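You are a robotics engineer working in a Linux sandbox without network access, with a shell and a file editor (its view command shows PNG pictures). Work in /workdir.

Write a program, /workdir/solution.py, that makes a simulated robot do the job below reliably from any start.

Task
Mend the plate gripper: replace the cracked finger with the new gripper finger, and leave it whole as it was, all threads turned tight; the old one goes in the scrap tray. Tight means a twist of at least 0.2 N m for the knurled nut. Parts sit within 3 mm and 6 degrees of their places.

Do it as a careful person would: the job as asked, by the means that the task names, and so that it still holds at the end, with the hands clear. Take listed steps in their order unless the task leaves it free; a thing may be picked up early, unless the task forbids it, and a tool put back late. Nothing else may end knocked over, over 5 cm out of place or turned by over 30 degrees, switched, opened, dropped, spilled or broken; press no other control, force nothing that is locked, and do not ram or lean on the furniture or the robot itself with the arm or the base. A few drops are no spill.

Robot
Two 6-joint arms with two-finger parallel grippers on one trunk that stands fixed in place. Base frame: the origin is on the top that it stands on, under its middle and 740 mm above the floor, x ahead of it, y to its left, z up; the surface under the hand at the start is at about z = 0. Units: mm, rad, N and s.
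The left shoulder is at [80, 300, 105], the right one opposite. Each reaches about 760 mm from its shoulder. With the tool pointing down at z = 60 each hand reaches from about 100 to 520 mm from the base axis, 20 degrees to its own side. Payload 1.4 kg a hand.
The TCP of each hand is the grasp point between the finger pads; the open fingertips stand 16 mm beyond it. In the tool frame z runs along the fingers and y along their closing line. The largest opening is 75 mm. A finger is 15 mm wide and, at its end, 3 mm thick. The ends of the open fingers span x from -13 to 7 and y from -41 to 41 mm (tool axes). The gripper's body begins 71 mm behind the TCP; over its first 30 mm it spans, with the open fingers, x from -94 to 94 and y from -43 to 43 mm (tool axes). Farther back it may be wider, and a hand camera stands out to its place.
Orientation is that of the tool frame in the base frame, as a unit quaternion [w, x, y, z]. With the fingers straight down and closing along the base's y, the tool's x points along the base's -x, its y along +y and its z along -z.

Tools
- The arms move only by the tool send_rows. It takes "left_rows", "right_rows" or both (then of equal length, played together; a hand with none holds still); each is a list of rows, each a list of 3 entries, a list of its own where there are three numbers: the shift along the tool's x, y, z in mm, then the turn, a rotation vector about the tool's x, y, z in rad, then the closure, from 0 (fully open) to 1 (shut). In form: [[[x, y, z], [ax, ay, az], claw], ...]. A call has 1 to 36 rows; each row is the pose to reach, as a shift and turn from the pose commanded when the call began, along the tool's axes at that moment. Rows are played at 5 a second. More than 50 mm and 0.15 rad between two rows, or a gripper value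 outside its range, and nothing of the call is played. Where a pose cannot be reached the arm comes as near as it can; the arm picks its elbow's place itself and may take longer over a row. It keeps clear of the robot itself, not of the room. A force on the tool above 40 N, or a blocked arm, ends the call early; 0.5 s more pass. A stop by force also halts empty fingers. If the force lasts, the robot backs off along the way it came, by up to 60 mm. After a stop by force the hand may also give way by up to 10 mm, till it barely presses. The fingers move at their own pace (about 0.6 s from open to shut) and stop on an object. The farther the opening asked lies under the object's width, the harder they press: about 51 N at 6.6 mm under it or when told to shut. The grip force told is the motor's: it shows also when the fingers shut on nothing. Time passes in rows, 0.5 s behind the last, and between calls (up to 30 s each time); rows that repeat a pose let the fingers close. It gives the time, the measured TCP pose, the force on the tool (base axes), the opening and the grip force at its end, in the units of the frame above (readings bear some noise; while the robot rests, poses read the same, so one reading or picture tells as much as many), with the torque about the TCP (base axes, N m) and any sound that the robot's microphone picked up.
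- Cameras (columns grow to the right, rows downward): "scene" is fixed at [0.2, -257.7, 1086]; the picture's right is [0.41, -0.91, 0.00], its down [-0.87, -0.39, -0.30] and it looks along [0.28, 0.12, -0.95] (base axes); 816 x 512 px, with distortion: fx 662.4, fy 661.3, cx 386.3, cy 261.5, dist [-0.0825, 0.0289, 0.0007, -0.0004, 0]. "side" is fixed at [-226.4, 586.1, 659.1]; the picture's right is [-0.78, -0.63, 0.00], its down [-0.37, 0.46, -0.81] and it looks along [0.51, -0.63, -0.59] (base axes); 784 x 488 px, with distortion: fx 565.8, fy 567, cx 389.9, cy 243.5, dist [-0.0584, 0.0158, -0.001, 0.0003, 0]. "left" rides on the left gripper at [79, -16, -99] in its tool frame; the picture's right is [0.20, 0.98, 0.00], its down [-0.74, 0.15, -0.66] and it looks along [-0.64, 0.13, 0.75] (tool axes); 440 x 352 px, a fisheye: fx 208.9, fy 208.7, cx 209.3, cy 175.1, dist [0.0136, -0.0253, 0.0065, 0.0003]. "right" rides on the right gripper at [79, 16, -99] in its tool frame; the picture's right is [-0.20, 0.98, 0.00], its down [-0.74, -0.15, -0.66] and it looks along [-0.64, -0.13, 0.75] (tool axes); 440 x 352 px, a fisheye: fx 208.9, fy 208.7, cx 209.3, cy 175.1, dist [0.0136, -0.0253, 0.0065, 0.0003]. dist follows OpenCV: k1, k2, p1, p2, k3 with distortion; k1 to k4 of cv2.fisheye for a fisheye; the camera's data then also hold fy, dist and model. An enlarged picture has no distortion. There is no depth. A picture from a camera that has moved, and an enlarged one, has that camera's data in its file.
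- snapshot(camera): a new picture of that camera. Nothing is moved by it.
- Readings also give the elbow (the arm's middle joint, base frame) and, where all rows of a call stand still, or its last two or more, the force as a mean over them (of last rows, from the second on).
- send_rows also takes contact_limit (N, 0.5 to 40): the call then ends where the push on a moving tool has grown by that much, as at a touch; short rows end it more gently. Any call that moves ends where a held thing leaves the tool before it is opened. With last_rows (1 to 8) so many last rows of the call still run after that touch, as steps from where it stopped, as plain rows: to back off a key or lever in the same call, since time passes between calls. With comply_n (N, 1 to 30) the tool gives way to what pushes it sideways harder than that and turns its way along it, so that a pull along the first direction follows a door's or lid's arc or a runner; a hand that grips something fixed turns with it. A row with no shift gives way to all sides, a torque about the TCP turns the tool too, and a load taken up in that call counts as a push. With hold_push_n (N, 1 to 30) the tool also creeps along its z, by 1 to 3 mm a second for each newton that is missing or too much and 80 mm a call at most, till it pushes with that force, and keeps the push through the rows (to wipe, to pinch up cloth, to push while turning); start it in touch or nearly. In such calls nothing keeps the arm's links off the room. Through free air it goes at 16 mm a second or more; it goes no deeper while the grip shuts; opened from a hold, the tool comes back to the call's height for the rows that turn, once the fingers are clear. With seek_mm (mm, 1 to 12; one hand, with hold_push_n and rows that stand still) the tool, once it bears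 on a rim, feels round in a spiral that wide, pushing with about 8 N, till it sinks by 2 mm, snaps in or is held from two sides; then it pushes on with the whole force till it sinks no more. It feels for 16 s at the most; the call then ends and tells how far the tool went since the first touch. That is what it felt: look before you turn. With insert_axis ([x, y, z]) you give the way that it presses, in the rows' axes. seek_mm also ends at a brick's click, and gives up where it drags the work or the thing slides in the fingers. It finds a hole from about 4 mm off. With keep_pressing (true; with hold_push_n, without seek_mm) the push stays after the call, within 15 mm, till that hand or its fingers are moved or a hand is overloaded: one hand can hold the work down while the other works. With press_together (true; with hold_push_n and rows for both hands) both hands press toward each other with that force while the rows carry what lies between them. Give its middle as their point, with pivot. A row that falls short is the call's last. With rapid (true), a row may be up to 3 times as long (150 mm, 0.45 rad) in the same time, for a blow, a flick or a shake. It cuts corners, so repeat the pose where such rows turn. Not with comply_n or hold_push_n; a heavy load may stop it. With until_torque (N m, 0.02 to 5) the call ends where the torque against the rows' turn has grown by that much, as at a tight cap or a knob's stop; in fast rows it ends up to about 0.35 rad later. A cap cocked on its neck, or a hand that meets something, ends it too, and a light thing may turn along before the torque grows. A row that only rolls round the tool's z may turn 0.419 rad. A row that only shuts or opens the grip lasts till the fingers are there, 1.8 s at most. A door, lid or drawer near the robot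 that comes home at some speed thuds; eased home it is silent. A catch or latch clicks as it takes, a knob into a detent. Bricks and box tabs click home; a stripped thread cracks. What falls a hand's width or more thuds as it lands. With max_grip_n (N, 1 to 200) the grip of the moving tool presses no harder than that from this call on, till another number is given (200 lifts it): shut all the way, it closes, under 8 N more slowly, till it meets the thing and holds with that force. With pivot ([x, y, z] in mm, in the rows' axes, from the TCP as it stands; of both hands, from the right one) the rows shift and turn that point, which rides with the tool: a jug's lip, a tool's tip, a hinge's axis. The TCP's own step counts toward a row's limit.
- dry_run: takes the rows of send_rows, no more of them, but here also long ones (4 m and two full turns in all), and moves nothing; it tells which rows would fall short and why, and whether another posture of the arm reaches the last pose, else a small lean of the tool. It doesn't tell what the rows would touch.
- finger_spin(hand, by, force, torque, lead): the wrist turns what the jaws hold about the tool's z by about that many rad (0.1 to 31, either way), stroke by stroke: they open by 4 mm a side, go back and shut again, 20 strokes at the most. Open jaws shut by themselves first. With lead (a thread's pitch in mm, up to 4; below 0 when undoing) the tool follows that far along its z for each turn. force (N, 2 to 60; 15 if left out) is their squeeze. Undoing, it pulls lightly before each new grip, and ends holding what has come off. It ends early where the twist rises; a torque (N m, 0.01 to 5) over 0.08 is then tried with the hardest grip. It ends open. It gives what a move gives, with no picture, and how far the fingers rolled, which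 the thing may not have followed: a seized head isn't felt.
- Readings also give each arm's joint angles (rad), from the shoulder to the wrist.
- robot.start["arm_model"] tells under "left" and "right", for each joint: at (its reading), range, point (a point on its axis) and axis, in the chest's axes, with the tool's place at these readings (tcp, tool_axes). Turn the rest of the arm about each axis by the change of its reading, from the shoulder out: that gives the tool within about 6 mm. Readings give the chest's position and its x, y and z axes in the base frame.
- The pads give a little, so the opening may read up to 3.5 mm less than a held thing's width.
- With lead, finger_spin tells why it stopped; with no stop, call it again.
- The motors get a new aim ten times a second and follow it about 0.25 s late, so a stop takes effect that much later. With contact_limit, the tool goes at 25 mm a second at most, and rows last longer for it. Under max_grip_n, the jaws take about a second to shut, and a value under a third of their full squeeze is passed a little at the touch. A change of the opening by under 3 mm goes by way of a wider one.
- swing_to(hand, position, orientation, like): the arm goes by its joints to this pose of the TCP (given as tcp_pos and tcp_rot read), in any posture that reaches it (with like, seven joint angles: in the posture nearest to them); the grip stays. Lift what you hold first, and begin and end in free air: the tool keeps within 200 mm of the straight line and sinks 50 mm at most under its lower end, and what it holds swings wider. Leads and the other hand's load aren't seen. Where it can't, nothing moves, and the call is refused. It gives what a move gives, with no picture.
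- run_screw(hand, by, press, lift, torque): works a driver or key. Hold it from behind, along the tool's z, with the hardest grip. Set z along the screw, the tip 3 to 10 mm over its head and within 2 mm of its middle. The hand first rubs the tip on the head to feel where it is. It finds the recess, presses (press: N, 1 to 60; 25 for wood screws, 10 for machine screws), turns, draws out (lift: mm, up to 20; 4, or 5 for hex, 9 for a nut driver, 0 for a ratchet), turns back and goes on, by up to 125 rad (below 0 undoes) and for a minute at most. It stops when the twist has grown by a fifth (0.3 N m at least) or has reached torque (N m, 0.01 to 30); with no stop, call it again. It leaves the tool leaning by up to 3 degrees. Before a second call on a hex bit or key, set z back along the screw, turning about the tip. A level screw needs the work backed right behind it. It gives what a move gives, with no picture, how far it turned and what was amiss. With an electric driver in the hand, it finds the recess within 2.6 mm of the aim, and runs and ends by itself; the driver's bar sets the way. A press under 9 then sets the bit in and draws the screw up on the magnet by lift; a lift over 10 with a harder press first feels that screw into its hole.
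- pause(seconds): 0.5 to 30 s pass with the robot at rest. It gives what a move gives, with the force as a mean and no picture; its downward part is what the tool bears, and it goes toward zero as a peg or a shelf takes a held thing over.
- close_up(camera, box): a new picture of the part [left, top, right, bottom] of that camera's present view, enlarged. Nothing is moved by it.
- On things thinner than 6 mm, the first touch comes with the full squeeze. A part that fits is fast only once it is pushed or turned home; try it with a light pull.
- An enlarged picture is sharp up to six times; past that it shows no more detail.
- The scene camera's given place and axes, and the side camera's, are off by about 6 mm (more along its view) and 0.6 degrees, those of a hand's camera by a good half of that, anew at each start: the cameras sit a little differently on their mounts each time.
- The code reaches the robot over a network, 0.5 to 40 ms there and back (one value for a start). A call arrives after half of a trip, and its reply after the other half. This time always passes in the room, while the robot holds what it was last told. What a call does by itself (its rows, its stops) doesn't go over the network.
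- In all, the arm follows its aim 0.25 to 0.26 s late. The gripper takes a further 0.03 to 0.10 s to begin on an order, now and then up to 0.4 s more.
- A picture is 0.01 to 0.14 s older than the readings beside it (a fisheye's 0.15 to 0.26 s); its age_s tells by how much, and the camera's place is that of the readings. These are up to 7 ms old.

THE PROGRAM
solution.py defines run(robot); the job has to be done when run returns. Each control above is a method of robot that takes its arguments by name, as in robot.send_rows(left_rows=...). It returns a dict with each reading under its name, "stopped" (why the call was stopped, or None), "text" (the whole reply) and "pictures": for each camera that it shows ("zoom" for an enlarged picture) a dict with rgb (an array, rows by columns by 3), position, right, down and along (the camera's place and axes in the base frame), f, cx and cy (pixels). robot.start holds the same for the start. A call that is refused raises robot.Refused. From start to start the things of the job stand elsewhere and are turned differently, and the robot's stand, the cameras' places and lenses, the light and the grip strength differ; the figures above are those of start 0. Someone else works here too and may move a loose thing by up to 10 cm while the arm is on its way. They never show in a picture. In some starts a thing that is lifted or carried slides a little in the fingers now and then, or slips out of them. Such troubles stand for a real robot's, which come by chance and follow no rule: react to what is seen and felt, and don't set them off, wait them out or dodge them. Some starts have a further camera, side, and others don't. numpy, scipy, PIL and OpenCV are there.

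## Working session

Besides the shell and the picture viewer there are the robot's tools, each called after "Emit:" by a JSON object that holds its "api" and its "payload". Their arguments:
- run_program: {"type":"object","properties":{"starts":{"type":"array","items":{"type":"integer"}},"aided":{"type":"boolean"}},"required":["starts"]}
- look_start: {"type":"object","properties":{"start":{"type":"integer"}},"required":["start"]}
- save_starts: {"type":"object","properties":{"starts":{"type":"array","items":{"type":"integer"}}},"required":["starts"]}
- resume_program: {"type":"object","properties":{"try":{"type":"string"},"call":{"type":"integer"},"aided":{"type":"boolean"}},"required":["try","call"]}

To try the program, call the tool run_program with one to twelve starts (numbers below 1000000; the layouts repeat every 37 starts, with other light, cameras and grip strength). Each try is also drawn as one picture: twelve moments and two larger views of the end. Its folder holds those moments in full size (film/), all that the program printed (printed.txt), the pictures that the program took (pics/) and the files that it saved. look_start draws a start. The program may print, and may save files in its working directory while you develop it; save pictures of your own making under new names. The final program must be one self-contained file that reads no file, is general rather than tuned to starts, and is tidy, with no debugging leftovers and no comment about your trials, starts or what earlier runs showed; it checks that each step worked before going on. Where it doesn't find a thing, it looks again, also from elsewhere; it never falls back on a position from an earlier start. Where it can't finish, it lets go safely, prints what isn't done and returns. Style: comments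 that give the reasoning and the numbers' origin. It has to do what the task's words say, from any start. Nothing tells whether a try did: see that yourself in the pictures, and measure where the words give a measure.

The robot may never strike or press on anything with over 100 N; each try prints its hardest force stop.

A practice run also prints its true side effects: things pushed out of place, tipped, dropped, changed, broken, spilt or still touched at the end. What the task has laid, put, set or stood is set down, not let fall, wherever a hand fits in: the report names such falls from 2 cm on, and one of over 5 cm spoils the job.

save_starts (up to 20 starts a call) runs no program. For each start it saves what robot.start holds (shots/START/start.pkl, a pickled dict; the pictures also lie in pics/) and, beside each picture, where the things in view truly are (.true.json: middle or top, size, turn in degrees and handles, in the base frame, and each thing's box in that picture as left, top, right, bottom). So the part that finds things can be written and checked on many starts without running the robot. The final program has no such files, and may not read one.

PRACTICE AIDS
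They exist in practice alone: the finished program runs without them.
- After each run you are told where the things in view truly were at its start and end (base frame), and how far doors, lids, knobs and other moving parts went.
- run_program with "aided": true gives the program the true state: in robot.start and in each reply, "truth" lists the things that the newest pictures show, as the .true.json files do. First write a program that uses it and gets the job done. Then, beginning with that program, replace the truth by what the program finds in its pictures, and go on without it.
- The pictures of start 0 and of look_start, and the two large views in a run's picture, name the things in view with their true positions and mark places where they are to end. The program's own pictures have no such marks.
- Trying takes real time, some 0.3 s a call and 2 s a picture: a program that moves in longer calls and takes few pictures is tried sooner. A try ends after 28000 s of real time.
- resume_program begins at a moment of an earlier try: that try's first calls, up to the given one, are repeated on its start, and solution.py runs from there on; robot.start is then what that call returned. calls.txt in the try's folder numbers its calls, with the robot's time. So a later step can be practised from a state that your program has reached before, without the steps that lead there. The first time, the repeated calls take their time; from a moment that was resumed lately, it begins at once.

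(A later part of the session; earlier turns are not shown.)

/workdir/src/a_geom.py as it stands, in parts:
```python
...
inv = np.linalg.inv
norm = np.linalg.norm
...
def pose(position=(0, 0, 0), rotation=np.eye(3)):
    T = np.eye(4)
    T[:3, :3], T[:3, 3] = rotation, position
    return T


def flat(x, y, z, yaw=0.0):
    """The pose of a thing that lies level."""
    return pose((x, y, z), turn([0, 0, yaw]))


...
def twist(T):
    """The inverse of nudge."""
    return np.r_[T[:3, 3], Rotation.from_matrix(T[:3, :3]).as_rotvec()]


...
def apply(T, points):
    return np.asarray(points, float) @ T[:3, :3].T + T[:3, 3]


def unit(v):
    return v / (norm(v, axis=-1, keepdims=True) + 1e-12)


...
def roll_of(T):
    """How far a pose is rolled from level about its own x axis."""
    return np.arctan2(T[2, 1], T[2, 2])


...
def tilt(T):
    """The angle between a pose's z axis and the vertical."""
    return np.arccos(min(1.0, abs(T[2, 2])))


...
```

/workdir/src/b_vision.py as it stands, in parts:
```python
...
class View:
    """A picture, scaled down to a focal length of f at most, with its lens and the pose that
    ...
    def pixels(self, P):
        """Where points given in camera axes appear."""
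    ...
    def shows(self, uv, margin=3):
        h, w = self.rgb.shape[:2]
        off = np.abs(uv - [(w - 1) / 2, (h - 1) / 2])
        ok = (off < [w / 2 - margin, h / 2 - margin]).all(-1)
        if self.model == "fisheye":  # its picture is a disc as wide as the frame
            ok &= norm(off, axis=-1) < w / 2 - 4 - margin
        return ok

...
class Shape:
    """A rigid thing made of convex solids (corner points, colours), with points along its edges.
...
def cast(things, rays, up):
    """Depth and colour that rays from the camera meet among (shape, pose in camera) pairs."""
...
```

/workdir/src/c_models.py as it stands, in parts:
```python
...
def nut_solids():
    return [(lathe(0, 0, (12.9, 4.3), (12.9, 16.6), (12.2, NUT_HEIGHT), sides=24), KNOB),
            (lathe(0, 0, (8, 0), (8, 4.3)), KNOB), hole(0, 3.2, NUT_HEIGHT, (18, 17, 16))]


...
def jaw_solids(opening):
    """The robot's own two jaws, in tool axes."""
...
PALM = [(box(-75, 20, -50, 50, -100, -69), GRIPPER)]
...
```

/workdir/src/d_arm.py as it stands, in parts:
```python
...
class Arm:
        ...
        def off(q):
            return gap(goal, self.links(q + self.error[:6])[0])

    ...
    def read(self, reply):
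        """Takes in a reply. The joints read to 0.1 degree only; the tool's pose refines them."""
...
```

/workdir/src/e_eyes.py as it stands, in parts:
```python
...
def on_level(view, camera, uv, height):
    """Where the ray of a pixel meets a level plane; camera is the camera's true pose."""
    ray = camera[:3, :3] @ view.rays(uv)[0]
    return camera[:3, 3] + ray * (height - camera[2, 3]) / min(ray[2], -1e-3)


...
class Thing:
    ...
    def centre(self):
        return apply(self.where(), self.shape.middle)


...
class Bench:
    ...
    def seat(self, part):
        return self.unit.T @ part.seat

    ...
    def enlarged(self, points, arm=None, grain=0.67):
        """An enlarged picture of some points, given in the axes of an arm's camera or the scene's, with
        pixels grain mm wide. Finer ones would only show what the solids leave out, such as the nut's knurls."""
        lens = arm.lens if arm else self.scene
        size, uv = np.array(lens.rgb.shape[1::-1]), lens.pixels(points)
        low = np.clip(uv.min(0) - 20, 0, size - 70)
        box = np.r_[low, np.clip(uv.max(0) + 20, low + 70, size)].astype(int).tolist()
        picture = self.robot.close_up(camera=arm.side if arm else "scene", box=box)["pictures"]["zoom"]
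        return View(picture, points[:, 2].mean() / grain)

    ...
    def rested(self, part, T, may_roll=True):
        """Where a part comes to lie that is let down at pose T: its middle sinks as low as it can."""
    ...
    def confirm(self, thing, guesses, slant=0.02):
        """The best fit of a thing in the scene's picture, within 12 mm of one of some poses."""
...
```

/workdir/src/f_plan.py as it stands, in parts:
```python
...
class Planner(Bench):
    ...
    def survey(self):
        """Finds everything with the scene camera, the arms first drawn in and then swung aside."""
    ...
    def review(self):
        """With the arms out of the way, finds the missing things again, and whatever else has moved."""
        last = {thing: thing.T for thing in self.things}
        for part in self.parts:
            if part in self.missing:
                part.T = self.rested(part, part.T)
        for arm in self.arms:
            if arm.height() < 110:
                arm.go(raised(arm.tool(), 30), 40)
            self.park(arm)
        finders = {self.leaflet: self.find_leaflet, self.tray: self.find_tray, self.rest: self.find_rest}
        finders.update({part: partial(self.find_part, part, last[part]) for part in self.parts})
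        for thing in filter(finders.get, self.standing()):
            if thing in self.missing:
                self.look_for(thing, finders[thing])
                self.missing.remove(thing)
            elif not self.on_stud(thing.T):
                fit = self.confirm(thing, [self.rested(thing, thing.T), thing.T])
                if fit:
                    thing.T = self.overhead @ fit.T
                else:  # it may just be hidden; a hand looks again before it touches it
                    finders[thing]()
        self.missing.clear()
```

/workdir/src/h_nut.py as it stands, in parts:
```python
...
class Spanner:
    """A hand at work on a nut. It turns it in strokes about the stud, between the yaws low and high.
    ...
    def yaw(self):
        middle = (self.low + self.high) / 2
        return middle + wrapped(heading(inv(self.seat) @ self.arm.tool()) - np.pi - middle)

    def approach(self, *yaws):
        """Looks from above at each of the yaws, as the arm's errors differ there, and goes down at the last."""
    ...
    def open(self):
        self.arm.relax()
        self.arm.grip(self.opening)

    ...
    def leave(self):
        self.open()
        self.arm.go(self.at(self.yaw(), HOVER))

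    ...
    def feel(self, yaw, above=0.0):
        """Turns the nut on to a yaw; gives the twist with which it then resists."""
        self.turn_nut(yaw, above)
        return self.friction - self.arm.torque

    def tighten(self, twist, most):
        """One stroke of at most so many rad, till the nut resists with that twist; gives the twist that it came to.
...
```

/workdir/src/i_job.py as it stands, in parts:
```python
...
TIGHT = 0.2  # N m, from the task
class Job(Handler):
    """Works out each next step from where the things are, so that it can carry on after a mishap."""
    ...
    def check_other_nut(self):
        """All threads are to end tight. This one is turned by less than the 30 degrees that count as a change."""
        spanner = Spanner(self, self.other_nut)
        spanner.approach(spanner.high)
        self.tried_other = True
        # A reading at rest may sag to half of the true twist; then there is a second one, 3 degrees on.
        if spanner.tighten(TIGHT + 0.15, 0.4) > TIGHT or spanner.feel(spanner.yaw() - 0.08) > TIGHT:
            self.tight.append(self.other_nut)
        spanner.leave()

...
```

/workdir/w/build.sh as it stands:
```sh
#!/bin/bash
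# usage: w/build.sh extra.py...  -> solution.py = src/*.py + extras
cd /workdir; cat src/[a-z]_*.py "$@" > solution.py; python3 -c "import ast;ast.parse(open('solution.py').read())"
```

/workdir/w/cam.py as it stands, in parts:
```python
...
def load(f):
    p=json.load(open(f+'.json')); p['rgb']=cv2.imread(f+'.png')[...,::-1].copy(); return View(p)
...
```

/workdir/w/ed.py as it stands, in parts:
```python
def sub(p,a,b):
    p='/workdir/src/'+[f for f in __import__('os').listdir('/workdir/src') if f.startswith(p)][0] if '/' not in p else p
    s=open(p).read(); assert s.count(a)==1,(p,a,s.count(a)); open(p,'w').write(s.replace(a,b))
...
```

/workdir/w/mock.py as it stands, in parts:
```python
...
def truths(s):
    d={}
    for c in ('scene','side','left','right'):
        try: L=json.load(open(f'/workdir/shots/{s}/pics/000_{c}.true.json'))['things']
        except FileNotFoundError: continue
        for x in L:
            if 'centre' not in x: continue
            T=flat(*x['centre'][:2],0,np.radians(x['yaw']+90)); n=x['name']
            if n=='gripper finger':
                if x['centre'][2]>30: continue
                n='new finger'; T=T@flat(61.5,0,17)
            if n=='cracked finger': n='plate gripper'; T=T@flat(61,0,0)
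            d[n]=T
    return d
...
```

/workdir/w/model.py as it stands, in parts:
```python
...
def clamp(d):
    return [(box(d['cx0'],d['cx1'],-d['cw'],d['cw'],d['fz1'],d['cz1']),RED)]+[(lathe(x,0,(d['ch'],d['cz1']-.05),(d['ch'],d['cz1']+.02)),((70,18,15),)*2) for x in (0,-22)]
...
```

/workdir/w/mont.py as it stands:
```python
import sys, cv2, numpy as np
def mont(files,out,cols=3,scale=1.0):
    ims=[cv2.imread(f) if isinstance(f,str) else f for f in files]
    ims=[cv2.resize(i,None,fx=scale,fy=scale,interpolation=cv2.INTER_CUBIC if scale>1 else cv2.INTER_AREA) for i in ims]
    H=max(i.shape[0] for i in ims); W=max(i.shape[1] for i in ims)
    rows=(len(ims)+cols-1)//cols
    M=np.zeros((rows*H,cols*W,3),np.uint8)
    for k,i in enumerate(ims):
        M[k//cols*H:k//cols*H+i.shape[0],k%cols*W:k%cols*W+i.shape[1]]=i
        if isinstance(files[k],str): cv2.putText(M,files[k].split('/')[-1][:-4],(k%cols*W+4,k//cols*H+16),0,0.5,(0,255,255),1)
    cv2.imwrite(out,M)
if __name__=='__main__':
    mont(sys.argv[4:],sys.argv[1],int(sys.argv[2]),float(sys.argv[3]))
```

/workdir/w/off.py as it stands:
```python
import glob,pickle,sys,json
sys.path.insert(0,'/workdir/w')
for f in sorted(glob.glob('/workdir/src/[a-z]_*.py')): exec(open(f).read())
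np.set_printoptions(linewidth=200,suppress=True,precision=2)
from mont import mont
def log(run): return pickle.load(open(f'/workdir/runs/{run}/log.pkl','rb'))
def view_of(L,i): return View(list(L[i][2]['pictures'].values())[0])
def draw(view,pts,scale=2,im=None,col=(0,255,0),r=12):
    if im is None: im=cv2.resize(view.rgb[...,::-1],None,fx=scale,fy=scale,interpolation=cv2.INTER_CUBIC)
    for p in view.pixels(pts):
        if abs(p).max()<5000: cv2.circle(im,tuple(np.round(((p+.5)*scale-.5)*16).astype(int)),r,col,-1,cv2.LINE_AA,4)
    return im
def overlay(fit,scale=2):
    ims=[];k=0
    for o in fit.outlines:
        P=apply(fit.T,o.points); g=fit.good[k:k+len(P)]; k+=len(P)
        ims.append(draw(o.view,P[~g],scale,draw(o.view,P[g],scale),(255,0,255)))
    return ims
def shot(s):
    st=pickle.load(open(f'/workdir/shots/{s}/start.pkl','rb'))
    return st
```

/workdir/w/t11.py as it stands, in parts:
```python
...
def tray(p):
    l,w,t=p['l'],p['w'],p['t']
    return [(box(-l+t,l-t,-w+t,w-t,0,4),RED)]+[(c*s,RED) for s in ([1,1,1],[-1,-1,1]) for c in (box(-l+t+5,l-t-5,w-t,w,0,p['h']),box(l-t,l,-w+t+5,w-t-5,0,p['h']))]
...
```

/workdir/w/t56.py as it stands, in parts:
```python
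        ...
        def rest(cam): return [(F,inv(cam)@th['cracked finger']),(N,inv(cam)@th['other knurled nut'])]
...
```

View /tmp/m1.png

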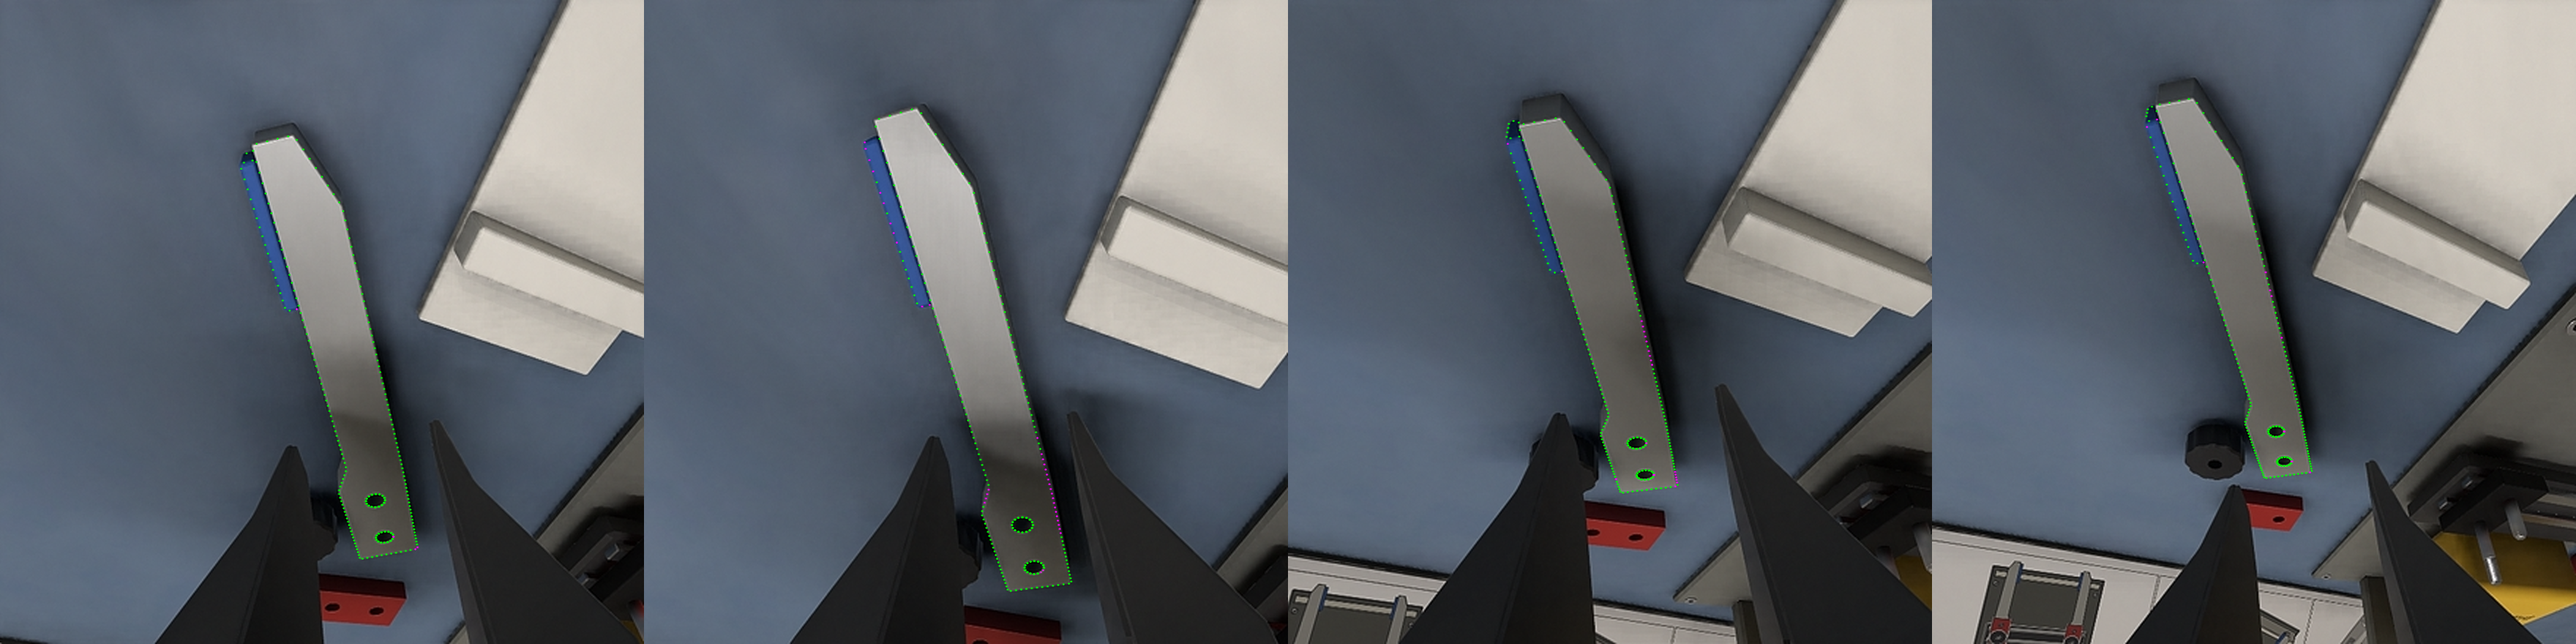

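```bash
cd /workdir && cat > w/t62.py <<'EOF'
exec(open('/workdir/w/off.py').read())
import os
D='/workdir/runs/048_start1010/pics/'
def pic(n):
    p=json.load(open(D+n+'.json')); p['rgb']=cv2.imread(D+n+'.png')[...,::-1].copy(); return p
st=shot(11); st['pictures']={c:pic('000_'+c) for c in ('scene','left','right')}
class R: start=st
def make():
    j=Job(R())
    j.unit.T=flat(268,-8,0,0); j.rest.T=flat(116,-95,0,np.radians(-4)); j.tray.T=flat(264,218,0,np.radians(-2))
    j.other_nut.T=j.seat(j.other_nut)
    j.overhead,j.nut.T,j.clamp.T,T0=pickle.load(open('/tmp/t60.pkl','rb'))
    j.arms=[]; j.first_scene=View(pic('015_scene'))
    j.new.first_place=np.array([114,-94,23.]); j.nut.first_place=np.array([268,-8,65.]); j.clamp.first_place=np.array([257,-8,52.])
    return j,T0
Z={n:pic('%03d_zoom'%n) for n in list(range(225,232))+list(range(233,243))+list(range(258,264))+[265,266,267]+list(range(276,282))+[283,284,285]+[294,295,296,297]+list(range(299,341)) if os.path.exists(D+'%03d_zoom.png'%n)}
j,T0=make()
for n,p in Z.items():
    if p['position'][2]<900: continue
    v=View(p); h,w=v.rgb.shape[:2]; print(n,on_level(v,j.overhead,(w/2,h/2),0).round(),round(v.f),end=' | ')
print()
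def enlarged(points,arm=None,grain=0.67):
    best=None
    for n,p in Z.items():
        if p['position'][2]<900: continue
        v=View(p); uv=v.pixels(points); s=(v.shows(uv,10).mean(),v.f)
        if best is None or s>best[0]: best=(s,p)
    return View(best[1],points[:,2].mean()/grain)
if __name__=='__main__':
  for seed in range(6):
    rng=np.random.default_rng(seed)
    j,T0=make(); j.enlarged=enlarged; j.picture=lambda c:View(pic('232_scene'))
    j.nut.T=pose(np.r_[rng.normal(0,1.5,2),0])@j.nut.T; j.overhead=pose(np.r_[rng.normal(0,1,2),0])@j.overhead
    j.new.T=flat(275,-30,80,0.1); j.tray.T=None
    for k in range(3):
        j.missing={j.new}; j.review()
        print(seed,k,'nut',j.nut.centre(),'%.2f'%tilt(j.nut.T),'finger',j.new.centre(),'roll %.2f slope %.2f'%(roll_of(j.new.T),np.arcsin(j.new.T[2,0])),flush=True)
EOF
time python3 w/t62.py
```

```text
225 [ 555. -175.    0.] 1203 | 226 [271. 234.   0.] 1793 | 227 [115. -95.   0.] 2156 | 228 [ 264. -126.    0.] 3815 | 229 [ 323. -111.    0.] 3806 | 230 [266. 225.   0.] 2334 | 231 [216.  -9.   0.] 2272 | 233 [213.  -7.   0.] 1859 | 234 [253.  41.   0.] 3550 | 235 [253.  41.   0.] 3550 | 236 [110. -95.   0.] 1866 | 237 [117. -68.   0.] 2232 | 239 [117. -68.   0.] 2232 | 240 [ 267. -126.    0.] 1916 | 241 [ 222. -141.    0.] 2247 | 242 [ 222. -141.    0.] 2247 | 258 [ 556. -177.    0.] 1203 | 259 [269. 225.   0.] 1793 | 260 [115. -95.   0.] 2156 | 261 [ 270. -128.    0.] 3820 | 262 [ 324. -114.    0.] 3801 | 263 [266. 226.   0.] 2334 | 265 [ 226. -143.    0.] 1877 | 266 [ 223. -143.    0.] 2228 | 267 [ 223. -138.    0.] 2247 | 276 [ 556. -177.    0.] 1203 | 277 [269. 225.   0.] 1793 | 278 [115. -95.   0.] 2156 | 279 [ 272. -128.    0.] 3815 | 280 [ 324. -114.    0.] 3801 | 281 [266. 226.   0.] 2334 | 283 [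 222. -141.    0.] 1863 | 284 [ 223. -147.    0.] 2247 | 285 [ 223. -136.    0.] 2266 | 294 [ 556. -177.    0.] 1203 | 295 [269. 225.   0.] 1793 | 296 [115. -95.   0.] 2156 | 297 [ 276. -127.    0.] 3815 | 299 [ 279. -121.    0.] 3820 | 300 [ 268. -127.    0.] 3820 | 301 [ 272. -128.    0.] 3815 | 302 [ 254. -130.    0.] 3820 | 303 [ 270. -128.    0.] 3820 | 304 [ 272. -126.    0.] 3815 | 305 [ 239. -134.    0.] 3820 | 306 [ 249. -139.    0.] 3820 | 307 [ 252. -137.    0.] 3820 | 308 [ 235. -125.    0.] 3825 | 309 [ 249. -139.    0.] 3820 | 310 [ 252. -137.    0.] 3820 | 311 [ 263. -130.    0.] 3820 | 312 [ 265. -130.    0.] 3815 | 313 [ 265. -130.    0.] 3815 | 314 [ 277. -155.    0.] 3815 | 315 [ 269. -163.    0.] 3815 | 316 [ 269. -163.    0.] 3815 | 317 [ 316. -104.    0.] 3811 | 318 [ 322. -115.    0.] 3806 | 319 [ 322. -115.    0.] 3806 | 320 [ 327. -118.    0.] 3801 | 321 [ 324. -114.    0.] 3801 | 322 [ 324. -114.    0.] 3801 | 323 [ 191. -159.    0.] 3820 | 324 [ 194. -164.    0.] 3815 | 325 [ 194. -164.    0.] 3815 | 326 [271. -20.   0.] 3825 | 327 [276. -23.   0.] 3825 | 328 [276. -23.   0.] 3825 | 329 [218. -49.   0.] 3830 | 330 [223. -46.   0.] 3830 | 331 [223. -46.   0.] 3830 | 332 [246. -18.   0.] 3830 | 333 [244. -25.   0.] 3830 | 334 [244. -25.   0.] 3830 | 335 [ 324. -114.    0.] 3801 | 336 [266. 226.   0.] 2334 | 338 [ 214. -133.    0.] 1917 | 339 [ 223. -141.    0.] 2266 | 340 [ 221. -141.    0.] 2266 | 
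0 0 nut [ 278.27 -144.9     8.79] 0.00 finger [ 220.34 -140.11    4.76] roll -3.10 slope -0.00
0 1 nut [ 278.25 -144.91    8.84] 0.00 finger [ 220.34 -140.11    4.73] roll -3.10 slope -0.00
0 2 nut [ 278.21 -144.9     8.9 ] 0.00 finger [ 220.34 -140.11    4.73] roll -3.10 slope -0.00
1 0 nut [ 277.98 -146.32    8.78] 0.00 finger [ 220.03 -141.52    4.76] roll -3.10 slope -0.00
1 1 nut [ 277.95 -146.32    8.84] 0.00 finger [ 220.03 -141.52    4.73] roll -3.10 slope -0.00
1 2 nut [ 277.91 -146.32    8.9 ] 0.00 finger [ 220.03 -141.52    4.73] roll -3.10 slope -0.00
2 0 nut [ 277.24 -147.48    8.83] 0.00 finger [ 219.29 -142.65    4.76] roll -3.10 slope -0.00
2 1 nut [ 277.24 -147.48    8.77] 0.00 finger [ 219.29 -142.66    4.73] roll -3.10 slope -0.00
2 2 nut [ 277.19 -147.46    8.82] 0.00 finger [ 219.29 -142.66    4.72] roll -3.10 slope -0.00
3 0 nut [ 278.08 -145.6     8.79] 0.00 finger [ 220.12 -140.78    4.76] roll -3.10 slope -0.00
3 1 nut [ 278.04 -145.6     8.85] 0.00 finger [ 220.12 -140.78    4.73] roll -3.10 slope -0.00
3 2 nut [ 278.05 -145.59    8.77] 0.00 finger [ 220.12 -140.78    4.73] roll -3.10 slope -0.00
4 0 nut [ 279.3  -144.36    8.78] 0.00 finger [ 221.37 -139.55    4.76] roll -3.10 slope -0.00
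4 1 nut [ 279.3  -144.37    8.77] 0.00 finger [ 221.37 -139.56    4.73] roll -3.10 slope -0.00
4 2 nut [ 279.27 -144.36    8.82] 0.00 finger [ 221.37 -139.56    4.73] roll -3.10 slope -0.00
5 0 nut [ 277.4  -144.6     8.76] 0.00 finger [ 219.45 -139.79    4.76] roll -3.10 slope -0.00
5 1 nut [ 277.37 -144.59    8.83] 0.00 finger [ 219.46 -139.8     4.72] roll -3.10 slope -0.00
5 2 nut [ 277.38 -144.6     8.77] 0.00 finger [ 219.45 -139.8     4.73] roll -3.10 slope -0.00
real	7m42.277s
user	7m0.953s
sys	1m1.193s
```

```bash
cd /workdir && cat > w/t63.py <<'EOF'
exec(open('/workdir/w/t62.py').read().split("for n,p in Z.items():")[0])
j,T0=make(); ims=[]
j.new.T=flat(275,-30,80,0.1)
j.nut.T=flat(262,-125,0,0)
for n in (228,261,279,297):
    j.enlarged=lambda points,arm=None,grain=0.67: View(Z[n],points[:,2].mean()/grain)
    fits=[]; b0=best_fit
    def best_fit(*a,**k):
        r=b0(*a,**k); fits.append(r); return r
    f=j.confirm(j.nut,[j.rested(j.nut,j.nut.T),j.nut.T]); best_fit=b0
    g=fits[0]; print(n,bool(f),g.share,g.count,g.hued,apply(j.overhead@g.T,j.nut.shape.middle),len(j.nut.shape.points))
    ims.append(overlay(g,3)[0])
    if f: j.nut.T=j.overhead@f.T
    j.new.T=j.rested(j.new,T0); print('   finger',j.new.centre(),np.arcsin(j.new.T[2,0]))
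mont(ims,'/tmp/m1.png',4,1)
EOF
time python3 w/t63.py; grep -h -E "fit[0-9]+ .* confirm" runs/0[34]*/trace.txt | awk '{print $4,$5,$6,$7}' | sed -E 's/ ?d.*//' | grep -E "nut|clamp" | sed -E 's/([0-9]\.[0-9])[0-9]\/[0-9]+.*/\1/' | sort | uniq -c
```

```text
228 True 0.5274725274725275 48 True [ 253.59 -121.7     8.72] 440
   finger [ 219.88 -140.37   17.06] 0.1566699065276752
261 False 0.47674418604651164 41 True [ 248.53 -117.45   37.34] 440
   finger [ 219.88 -140.37   17.06] 0.1566699065276752
279 False 0.46511627906976744 40 True [ 248.58 -117.41   37.34] 440
   finger [ 219.88 -140.37   17.06] 0.1566699065276752
297 False 0.46511627906976744 40 True [ 248.56 -117.4    37.35] 440
   finger [ 219.88 -140.37   17.06] 0.1566699065276752
      1 clamp 0.1
      1 clamp 0.2
      7 clamp 0.3
     19 clamp 0.4
     14 clamp 0.5
     21 clamp 0.6
      5 clamp 0.7
     33 clamp 0.8
     64 clamp 0.9
      3 clamp 1.0
real	0m3.355s
user	0m3.275s
sys	0m0.216s
```

View /tmp/m1.png

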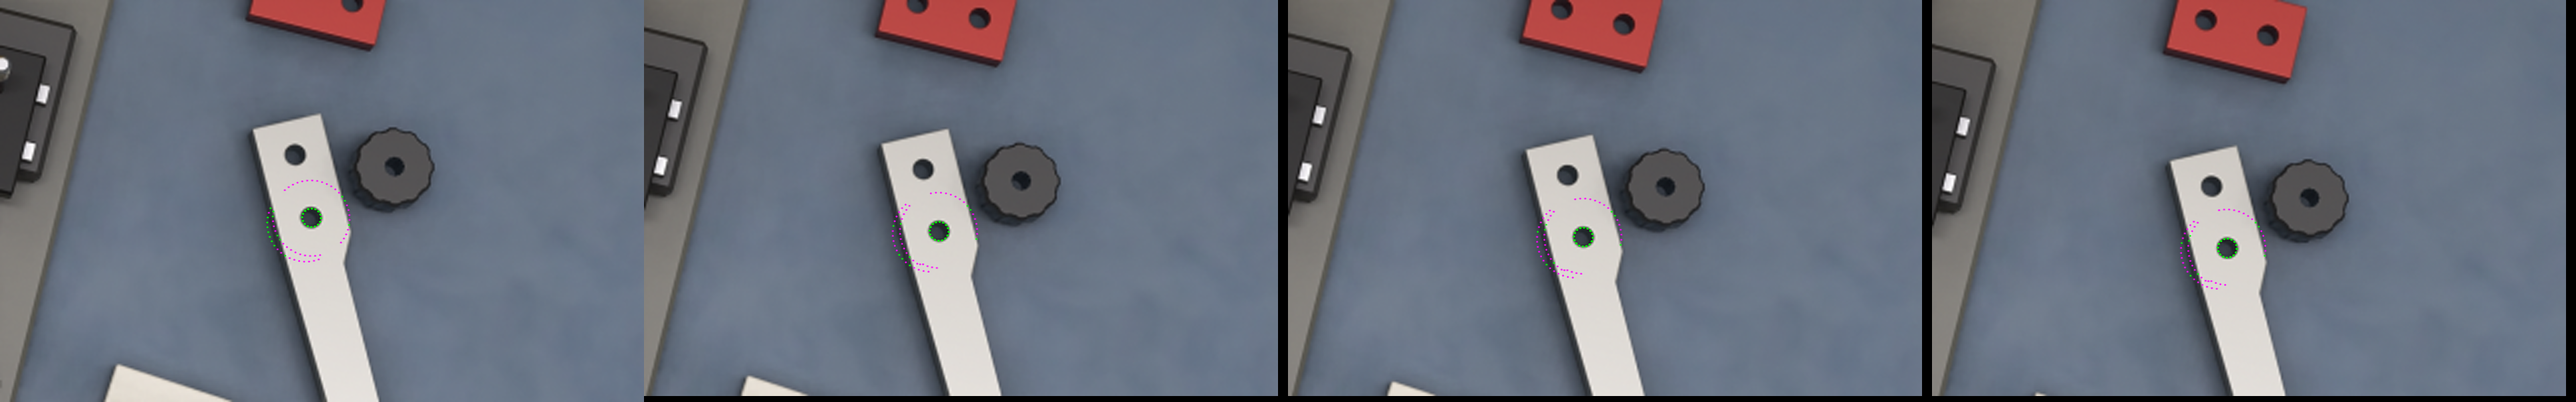

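```bash
cd /workdir && grep -h -E "fit[0-9]+ .* confirm" runs/0[34]*/trace.txt | sed -E 's/.* confirm (.*) ([0-9]\.[0-9])[0-9]\/.*/\1 \2/' | sort | uniq -c | awk '{printf "%s; ", $0} END{print ""}' | sed -E 's/ +/ /g'; ls runs/04[0-9]*/log.pkl | wc -l; cat w/t58.py | head -50
```

```text
 1 clamp 0.1; 1 clamp 0.2; 7 clamp 0.3; 19 clamp 0.4; 14 clamp 0.5; 21 clamp 0.6; 5 clamp 0.7; 33 clamp 0.8; 64 clamp 0.9; 3 clamp 1.0; 1 cracked finger 0.6; 1 cracked finger 0.7; 19 cracked finger 0.8; 126 cracked finger 0.9; 2 knurled nut 0.0; 1 knurled nut 0.1; 2 knurled nut 0.2; 7 knurled nut 0.3; 3 knurled nut 0.4; 2 knurled nut 0.5; 34 knurled nut 0.6; 56 knurled nut 0.7; 30 knurled nut 0.8; 6 knurled nut 0.9; 1 leaflet 0.3; 6 leaflet 0.8; 21 leaflet 0.9; 157 leaflet 1.0; 8 new finger 0.2; 25 new finger 0.3; 22 new finger 0.4; 20 new finger 0.5; 15 new finger 0.6; 10 new finger 0.7; 44 new finger 0.8; 151 new finger 0.9; 59 new finger 1.0; 1 scrap tray 0.4; 5 scrap tray 0.6; 78 scrap tray 0.7; 53 scrap tray 0.8; 48 scrap tray 0.9; 2 spares rest 0.4; 19 spares rest 0.5; 35 spares rest 0.6; 25 spares rest 0.7; 80 spares rest 0.8; 17 spares rest 0.9; 7 spares rest 1.0; 
81
import sys,glob,pickle,numpy as np
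np.set_printoptions(precision=0,suppress=True,linewidth=200)
for d in sorted(sum([glob.glob('/workdir/runs/%s_*'%p) for p in sys.argv[1:]],[])):
    C=[c for c in pickle.load(open(d+'/cal.pkl','rb')) if c[0]=='go']
    side=max(('left','right'),key=lambda s:sum(c[1]==s for c in C)); C=[c for c in C if c[1]==side]
    lag={s:[[] for _ in range(6)] for s in (1,-1)}; lead={s:[[] for _ in range(6)] for s in (1,-1)}
    for prev,c in zip(C,C[1:]):
        _,_,path,q,aim=c; full=np.vstack([prev[3],path])
        if len(path)>12: continue
        for j in range(6):
            s=np.sign(aim[j]-path[-1][j])
            if abs(aim[j]-path[-1][j])>0.002 and (q[j]-prev[3][j])*s>0.004: lag[s][j].append(1e3*(aim[j]-q[j])*s); lead[s][j].append(1e3*(aim[j]-path[-1][j])*s)
    m=lambda L:np.array([np.median(x) for x in L]); iq=lambda L:np.array([np.subtract(*np.percentile(x,[75,25])) for x in L])
    print(d[-12:],side[0],'lag+',m(lag[1]),'lead+',m(lead[1]),'| lag-',m(lag[-1]),'lead-',m(lead[-1]),'iqr',iq(lag[1]),iq(lag[-1]))
```

```bash
cd /workdir && cat > w/t64.py <<'EOF'
exec(open('/workdir/w/off.py').read())
from multiprocessing import Pool
nut=Shape(nut_solids(),2,True)
def one(d):
    out=[]
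    try: L=pickle.load(open(d+'/log.pkl','rb'))
    except Exception: return out
    for i,(n,k,r) in enumerate(L):
        if n!='close_up' or not isinstance(r,dict) or '_things' not in r: continue
        v=View(r['pictures']['zoom']); cam=k['camera']
        if cam=='scene': C=v.pose; others=[]
        else:
            tool,eye,op=r['_arms'][0 if cam=='right' else 1]; C=tool@eye; others=[(Shape(jaw_solids(op)+PALM,500),inv(eye))]
        T=dict(r['_things'])['knurled nut']
        if T is None or cam=='scene': continue
        T=inv(C)@T; c=v.pixels(apply(T,nut.middle)); h,w=v.rgb.shape[:2]
        if norm(c-[w/2,h/2])>0.15*w or v.f<600: continue
        P=apply(T,nut.cores[0]); uv=v.pixels(P); depth,colour=cast([(nut,T)],unit(P),C[2,:3])
        seen=v.shows(uv)&(depth<cast(others,unit(P),C[2,:3])[0])
        if seen.sum()<4: continue
        cc,rr=uv[seen].round().astype(int).T; shown=v.rgb[rr,cc].astype(float)
        out.append((float(np.median(shown.mean(1))),float(np.median(shown.sum(1)/colour[seen].sum(1))),d[-13:],i))
    return out
if __name__=='__main__':
    with Pool(4) as p: A=sum(p.map(one,sorted(glob.glob('/workdir/runs/04[0-9]_*'))),[])
    print(len(A),np.percentile([a[0] for a in A],[0,5,50,95,99,100]),np.percentile([a[1] for a in A],[0,5,50,95,99,100]))
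    for a in sorted(A)[-8:]: print(a)
    # scene pictures of the starts: nut on the unit
    B=[]
    for f in sorted(glob.glob('/workdir/shots/*/pics/000_scene.true.json')):
        im=cv2.imread(f.replace('.true.json','.png'))
        for t in json.load(open(f))['things']:
            if t['name']=='knurled nut' and 'box' in t:
                l,tp,r,b=t['box']; cx,cy=(l+r)//2,(tp+b)//2
                B.append(np.median(im[int(cy)-4:int(cy)+5,int(cx)-4:int(cx)+5].mean(-1)))
    print(len(B),np.sort(B).round())
EOF
time python3 w/t64.py
```

```text
447 [18.   32.05 48.67 64.07 74.51 81.17] [0.3  0.56 0.83 1.1  1.27 1.37]
(72.83333333333334, 1.2724719101123596, '/044_start140', 319)
(73.0, 1.2415730337078652, 's/040_start58', 392)
(74.33333333333333, 1.25561797752809, '/044_start144', 429)
(74.66666666666667, 1.2612359550561798, '/046_start156', 30)
(76.5, 1.3202247191011236, 's/040_start59', 408)
(77.66666666666666, 1.3230337078651686, 's/041_start58', 71)
(78.5, 1.3286516853932584, '/044_start144', 326)
(81.16666666666666, 1.3735955056179776, '/044_start140', 423)
72 [ 51.  52.  53.  55.  55.  58.  58.  59.  59.  61.  62.  63.  63.  63.  65.  65.  65.  67.  68.  68.  68.  69.  69.  70.  70.  70.  71.  72.  73.  73.  73.  74.  74.  74.  75.  76.  76.  77.  77.
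  78.  79.  79.  79.  79.  80.  80.  80.  80.  83.  83.  84.  86.  87.  88.  88.  89.  89.  90.  90.  90.  91.  92.  93.  95.  98. 100. 101. 103. 111. 117. 118. 120.]
real	0m39.165s
user	0m53.879s
sys	0m7.995s
```

```bash
cd /workdir && cat w/ed.py && cat > /tmp/e.py <<'EOF'
exec(open('/workdir/w/ed.py').read())
sub('f_','''                    thing.T = self.overhead @ fit.T
                else:  # it may just be hidden; a hand looks again before it touches it
                    finders[thing]()
''','''                    thing.T = self.overhead @ fit.T
                # A poor fit may be to something else: a finger's hole matches half of the nut's outline.
                if not fit or thing in self.parts and fit.share < 0.65:
                    finders[thing]()  # it may just be hidden; a hand looks again before it touches it
''')
sub('i_','''        # A reading at rest may sag to half of the true twist; then there is a second one, 3 degrees on.
        if spanner.tighten(TIGHT + 0.15, 0.4) > TIGHT or spanner.feel(spanner.yaw() - 0.08) > TIGHT:
''','''        # A reading at rest may sag to half of the true twist. Then the wrist is wound up again, by 0.05 rad,
        # which makes 0.4 N m and turns the nut by about a degree.
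        again = (spanner.feel(spanner.yaw() - 0.05) for _ in range(3))
        if spanner.tighten(TIGHT + 0.15, 0.4) > TIGHT or any(twist > TIGHT for twist in again):
''')
EOF
python3 /tmp/e.py && cat > w/x36.py <<'EOF'

def _only(self):
    self.survey()
    sp=Spanner(self,self.other_nut); sp.approach(sp.high)
    a=[sp.tighten(TIGHT+.15,.4)]+[sp.feel(sp.yaw()-0.05) for _ in range(3)]
    sp.leave(); self.note='fr %.2f '%sp.friction+' '.join('%.2f'%x for x in a)
Job.work=_only
Job.undone=lambda s:[s.note]
EOF
w/build.sh w/devhook.py w/trace.py w/x36.py
```

```text
def sub(p,a,b):
    p='/workdir/src/'+[f for f in __import__('os').listdir('/workdir/src') if f.startswith(p)][0] if '/' not in p else p
    s=open(p).read(); assert s.count(a)==1,(p,a,s.count(a)); open(p,'w').write(s.replace(a,b))
def between(p,a,b,new):
    """replaces from a up to (not including) b"""
    p='/workdir/src/'+[f for f in __import__('os').listdir('/workdir/src') if f.startswith(p)][0] if '/' not in p else p
    s=open(p).read(); assert s.count(a)==1,(p,a,s.count(a)); i=s.index(a); k=s.index(b,i+1) if b else len(s)
    open(p,'w').write(s[:i]+new+s[k:])
```

Emit:
{"api": "run_program", "payload": {"starts": [1010,139,1000,1001,1002,151,142,1005], "aided": true}}

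```text
start 1010: the program ran to its end; ended at 110 s after 41 calls; force stops 0; side effects: none; picture: runs/051_start1010/film.png
truly, at the start (base frame, mm): gripper finger middle [207.0, 108.0, 42.0], turned 90.0 degrees; finger clamp middle [257.0, 108.0, 52.0], turned -90.0 degrees; gripper finger middle [114.0, -94.0, 23.0], turned -94.0 degrees; finger clamp middle [257.0, -8.0, 52.0], turned -90.0 degrees; knurled nut middle [268.0, 108.0, 65.0], turned -90.0 degrees; knurled nut middle [268.0, -8.0, 65.0], turned -90.0 degrees; cracked finger middle [207.0, -8.0, 42.0], turned -90.0 degrees; scrap top [265.0, 225.0, 4.0], turned -92.0 degrees; leaflet middle [532.0, -112.0, 133.0], turned -103.0 degrees; scrap tray middle [265.0, 225.0, 15.0], turned -92.0 degrees; spares rest middle [116.0, -95.0, 9.0], turned -94.0 degrees
truly, at the end (base frame, mm): gripper finger middle [207.0, 108.0, 42.0], turned 90.0 degrees; finger clamp middle [257.0, 108.0, 52.0], turned -90.0 degrees; gripper finger middle [114.0, -94.0, 23.0], turned -94.0 degrees; finger clamp middle [257.0, -8.0, 52.0], turned -90.0 degrees; knurled nut middle [268.0, 108.0, 65.0], turned -112.0 degrees; knurled nut middle [268.0, -8.0, 65.0], turned -90.0 degrees; cracked finger middle [207.0, -8.0, 42.0], turned -90.0 degrees; scrap top [265.0, 225.0, 4.0], turned -92.0 degrees; scrap tray middle [265.0, 225.0, 15.0], turned -92.0 degrees; spares rest middle [116.0, -95.0, 9.0], turned -94.0 degrees
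Not done: fr -0.11 0.28 0.27 0.19 0.23

start 139: the program ran to its end; ended at 108 s after 41 calls; force stops 0; side effects: none; picture: runs/051_start139/film.png
truly, at the start (base frame, mm): gripper finger middle [157.0, 158.0, 42.0], turned 90.0 degrees; finger clamp middle [207.0, 158.0, 52.0], turned -90.0 degrees; gripper finger middle [167.0, -82.0, 23.0], turned -120.0 degrees; finger clamp middle [207.0, 42.0, 52.0], turned -90.0 degrees; knurled nut middle [218.0, 158.0, 65.0], turned -90.0 degrees; knurled nut middle [218.0, 42.0, 65.0], turned -90.0 degrees; cracked finger middle [157.0, 42.0, 42.0], turned -90.0 degrees; scrap top [262.0, 303.0, 4.0], turned -94.0 degrees; scrap tray middle [262.0, 303.0, 15.0], turned -94.0 degrees; leaflet middle [453.0, -179.0, 133.0], turned -100.0 degrees; spares rest middle [169.0, -83.0, 9.0], turned -120.0 degrees
truly, at the end (base frame, mm): gripper finger middle [157.0, 158.0, 42.0], turned 90.0 degrees; finger clamp middle [207.0, 158.0, 52.0], turned -90.0 degrees; gripper finger middle [167.0, -82.0, 23.0], turned -120.0 degrees; finger clamp middle [207.0, 42.0, 52.0], turned -90.0 degrees; knurled nut middle [218.0, 158.0, 65.0], turned -113.0 degrees; knurled nut middle [218.0, 42.0, 65.0], turned -90.0 degrees; cracked finger middle [157.0, 42.0, 42.0], turned -90.0 degrees; scrap top [262.0, 303.0, 4.0], turned -94.0 degrees; scrap tray middle [262.0, 303.0, 15.0], turned -94.0 degrees
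Not done: fr -0.10 0.31 0.32 0.33 0.32

start 1000: the program ran to its end; ended at 117 s after 42 calls; force stops 0; side effects: none; picture: runs/051_start1000/film.png
truly, at the start (base frame, mm): gripper finger middle [257.0, 8.0, 42.0], turned 90.0 degrees; finger clamp middle [307.0, 8.0, 52.0], turned -90.0 degrees; gripper finger middle [302.0, -218.0, 23.0], turned -97.0 degrees; finger clamp middle [307.0, -108.0, 52.0], turned -90.0 degrees; knurled nut middle [318.0, 8.0, 65.0], turned -90.0 degrees; knurled nut middle [318.0, -108.0, 65.0], turned -90.0 degrees; cracked finger middle [257.0, -108.0, 42.0], turned -90.0 degrees; scrap top [211.0, 155.0, 4.0], turned -112.0 degrees; spares rest middle [304.0, -219.0, 9.0], turned -97.0 degrees; leaflet middle [600.0, -306.0, 133.0], turned -93.0 degrees; scrap tray middle [211.0, 155.0, 15.0], turned -112.0 degrees
truly, at the end (base frame, mm): gripper finger middle [257.0, 8.0, 42.0], turned 90.0 degrees; finger clamp middle [307.0, 8.0, 52.0], turned -90.0 degrees; gripper finger middle [302.0, -218.0, 23.0], turned -97.0 degrees; finger clamp middle [307.0, -108.0, 52.0], turned -90.0 degrees; knurled nut middle [318.0, 8.0, 65.0], turned -114.0 degrees; knurled nut middle [318.0, -108.0, 65.0], turned -90.0 degrees; cracked finger middle [257.0, -108.0, 42.0], turned -90.0 degrees; scrap top [211.0, 155.0, 4.0], turned -112.0 degrees; spares rest middle [304.0, -219.0, 9.0], turned -97.0 degrees; scrap tray middle [211.0, 155.0, 15.0], turned -112.0 degrees
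Not done: fr -0.08 0.30 0.31 0.30 0.37

start 1001: the program ran to its end; ended at 94 s after 41 calls; force stops 0; side effects: none; picture: runs/051_start1001/film.png
truly, at the start (base frame, mm): gripper finger middle [257.0, 108.0, 42.0], turned 90.0 degrees; finger clamp middle [307.0, 108.0, 52.0], turned -90.0 degrees; gripper finger middle [241.0, -104.0, 23.0], turned -102.0 degrees; finger clamp middle [307.0, -8.0, 52.0], turned -90.0 degrees; knurled nut middle [318.0, 108.0, 65.0], turned -90.0 degrees; knurled nut middle [318.0, -8.0, 65.0], turned -90.0 degrees; cracked finger middle [257.0, -8.0, 42.0], turned -90.0 degrees; scrap top [298.0, 275.0, 4.0], turned -107.0 degrees; scrap tray middle [298.0, 275.0, 15.0], turned -107.0 degrees; leaflet middle [595.0, -216.0, 133.0], turned -96.0 degrees; spares rest middle [242.0, -104.0, 9.0], turned -102.0 degrees
truly, at the end (base frame, mm): gripper finger middle [257.0, 108.0, 42.0], turned 90.0 degrees; finger clamp middle [307.0, 108.0, 52.0], turned -90.0 degrees; gripper finger middle [241.0, -104.0, 23.0], turned -102.0 degrees; finger clamp middle [307.0, -8.0, 52.0], turned -90.0 degrees; knurled nut middle [318.0, 108.0, 65.0], turned -113.0 degrees; knurled nut middle [318.0, -8.0, 65.0], turned -90.0 degrees; cracked finger middle [257.0, -8.0, 42.0], turned -90.0 degrees; scrap top [298.0, 275.0, 4.0], turned -107.0 degrees; scrap tray middle [298.0, 275.0, 15.0], turned -107.0 degrees
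Not done: fr -0.12 0.27 0.26 0.27 0.29

start 1002: the program ran to its end; ended at 103 s after 40 calls; force stops 0; side effects: none; picture: runs/051_start1002/film.png
truly, at the start (base frame, mm): gripper finger middle [379.0, 34.0, 42.0], turned -135.0 degrees; finger clamp middle [343.0, 70.0, 52.0], turned 45.0 degrees; gripper finger middle [576.0, 91.0, 23.0], turned 43.0 degrees; finger clamp middle [425.0, 152.0, 52.0], turned 45.0 degrees; knurled nut middle [335.0, 78.0, 65.0], turned 45.0 degrees; knurled nut middle [417.0, 160.0, 65.0], turned 45.0 degrees; cracked finger middle [461.0, 116.0, 42.0], turned 45.0 degrees; scrap top [218.0, 27.0, 4.0], turned 62.0 degrees; leaflet middle [453.0, 511.0, 133.0], turned 32.0 degrees; spares rest middle [575.0, 92.0, 9.0], turned 43.0 degrees; scrap tray middle [218.0, 27.0, 15.0], turned 62.0 degrees
truly, at the end (base frame, mm): gripper finger middle [379.0, 34.0, 42.0], turned -135.0 degrees; finger clamp middle [343.0, 70.0, 52.0], turned 45.0 degrees; gripper finger middle [576.0, 91.0, 23.0], turned 43.0 degrees; finger clamp middle [425.0, 152.0, 52.0], turned 45.0 degrees; knurled nut middle [335.0, 78.0, 65.0], turned 21.0 degrees; knurled nut middle [417.0, 160.0, 65.0], turned 45.0 degrees; cracked finger middle [461.0, 116.0, 42.0], turned 45.0 degrees; scrap top [218.0, 27.0, 4.0], turned 62.0 degrees; leaflet middle [453.0, 511.0, 133.0], turned 32.0 degrees; scrap tray middle [218.0, 27.0, 15.0], turned 62.0 degrees; spares rest middle [575.0, 92.0, 9.0], turned 43.0 degrees
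Not done: fr -0.10 0.26 0.28 0.26 0.33

start 151: the program ran to its end; ended at 116 s after 40 calls; force stops 0; side effects: none; picture: runs/051_start151/film.png
truly, at the start (base frame, mm): gripper finger middle [379.0, 34.0, 42.0], turned -135.0 degrees; finger clamp middle [343.0, 70.0, 52.0], turned 45.0 degrees; gripper finger middle [576.0, 91.0, 23.0], turned 43.0 degrees; finger clamp middle [425.0, 152.0, 52.0], turned 45.0 degrees; knurled nut middle [335.0, 78.0, 65.0], turned 45.0 degrees; knurled nut middle [417.0, 160.0, 65.0], turned 45.0 degrees; cracked finger middle [461.0, 116.0, 42.0], turned 45.0 degrees; scrap top [218.0, 27.0, 4.0], turned 62.0 degrees; leaflet middle [453.0, 511.0, 133.0], turned 32.0 degrees; spares rest middle [575.0, 92.0, 9.0], turned 43.0 degrees; scrap tray middle [218.0, 27.0, 15.0], turned 62.0 degrees
truly, at the end (base frame, mm): gripper finger middle [379.0, 34.0, 42.0], turned -135.0 degrees; finger clamp middle [343.0, 70.0, 52.0], turned 45.0 degrees; gripper finger middle [576.0, 91.0, 23.0], turned 43.0 degrees; finger clamp middle [425.0, 152.0, 52.0], turned 45.0 degrees; knurled nut middle [335.0, 78.0, 65.0], turned 21.0 degrees; knurled nut middle [417.0, 160.0, 65.0], turned 45.0 degrees; cracked finger middle [461.0, 116.0, 42.0], turned 45.0 degrees; scrap top [218.0, 27.0, 4.0], turned 62.0 degrees; leaflet middle [453.0, 511.0, 133.0], turned 32.0 degrees; scrap tray middle [218.0, 27.0, 15.0], turned 62.0 degrees; spares rest middle [575.0, 92.0, 9.0], turned 43.0 degrees
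Not done: fr -0.08 0.31 0.34 0.31 0.29

start 142: the program ran to its end; ended at 98 s after 41 calls; force stops 0; side effects: none; picture: runs/051_start142/film.png
truly, at the start (base frame, mm): gripper finger middle [257.0, 108.0, 42.0], turned 90.0 degrees; finger clamp middle [307.0, 108.0, 52.0], turned -90.0 degrees; gripper finger middle [235.0, -153.0, 23.0], turned -57.0 degrees; finger clamp middle [307.0, -8.0, 52.0], turned -90.0 degrees; knurled nut middle [318.0, 108.0, 65.0], turned -90.0 degrees; knurled nut middle [318.0, -8.0, 65.0], turned -90.0 degrees; cracked finger middle [257.0, -8.0, 42.0], turned -90.0 degrees; scrap top [302.0, 242.0, 4.0], turned -52.0 degrees; scrap tray middle [302.0, 242.0, 15.0], turned -52.0 degrees; leaflet middle [582.0, -287.0, 133.0], turned -86.0 degrees; spares rest middle [236.0, -152.0, 9.0], turned -57.0 degrees
truly, at the end (base frame, mm): gripper finger middle [257.0, 108.0, 42.0], turned 90.0 degrees; finger clamp middle [307.0, 108.0, 52.0], turned -90.0 degrees; gripper finger middle [235.0, -153.0, 23.0], turned -57.0 degrees; finger clamp middle [307.0, -8.0, 52.0], turned -90.0 degrees; knurled nut middle [318.0, 108.0, 65.0], turned -113.0 degrees; knurled nut middle [318.0, -8.0, 65.0], turned -90.0 degrees; cracked finger middle [257.0, -8.0, 42.0], turned -90.0 degrees; scrap top [302.0, 242.0, 4.0], turned -52.0 degrees; scrap tray middle [302.0, 242.0, 15.0], turned -52.0 degrees; spares rest middle [236.0, -152.0, 9.0], turned -57.0 degrees
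Not done: fr -0.08 0.34 0.30 0.33 0.35

start 1005: the program ran to its end; ended at 117 s after 42 calls; force stops 0; side effects: none; picture: runs/051_start1005/film.png
truly, at the start (base frame, mm): gripper finger middle [257.0, 8.0, 42.0], turned 90.0 degrees; finger clamp middle [307.0, 8.0, 52.0], turned -90.0 degrees; gripper finger middle [388.0, -216.0, 23.0], turned -97.0 degrees; finger clamp middle [307.0, -108.0, 52.0], turned -90.0 degrees; knurled nut middle [318.0, 8.0, 65.0], turned -90.0 degrees; knurled nut middle [318.0, -108.0, 65.0], turned -90.0 degrees; cracked finger middle [257.0, -108.0, 42.0], turned -90.0 degrees; scrap top [305.0, 167.0, 4.0], turned -107.0 degrees; spares rest middle [390.0, -216.0, 9.0], turned -97.0 degrees; scrap tray middle [305.0, 167.0, 15.0], turned -107.0 degrees; leaflet middle [600.0, -250.0, 133.0], turned -85.0 degrees
truly, at the end (base frame, mm): gripper finger middle [257.0, 8.0, 42.0], turned 90.0 degrees; finger clamp middle [307.0, 8.0, 52.0], turned -90.0 degrees; gripper finger middle [388.0, -216.0, 23.0], turned -97.0 degrees; finger clamp middle [307.0, -108.0, 52.0], turned -90.0 degrees; knurled nut middle [318.0, 8.0, 65.0], turned -113.0 degrees; knurled nut middle [318.0, -108.0, 65.0], turned -90.0 degrees; cracked finger middle [257.0, -108.0, 42.0], turned -90.0 degrees; scrap top [305.0, 167.0, 4.0], turned -107.0 degrees; scrap tray middle [305.0, 167.0, 15.0], turned -107.0 degrees; spares rest middle [390.0, -216.0, 9.0], turned -97.0 degrees
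Not done: fr -0.08 0.31 0.32 0.28 0.31
```

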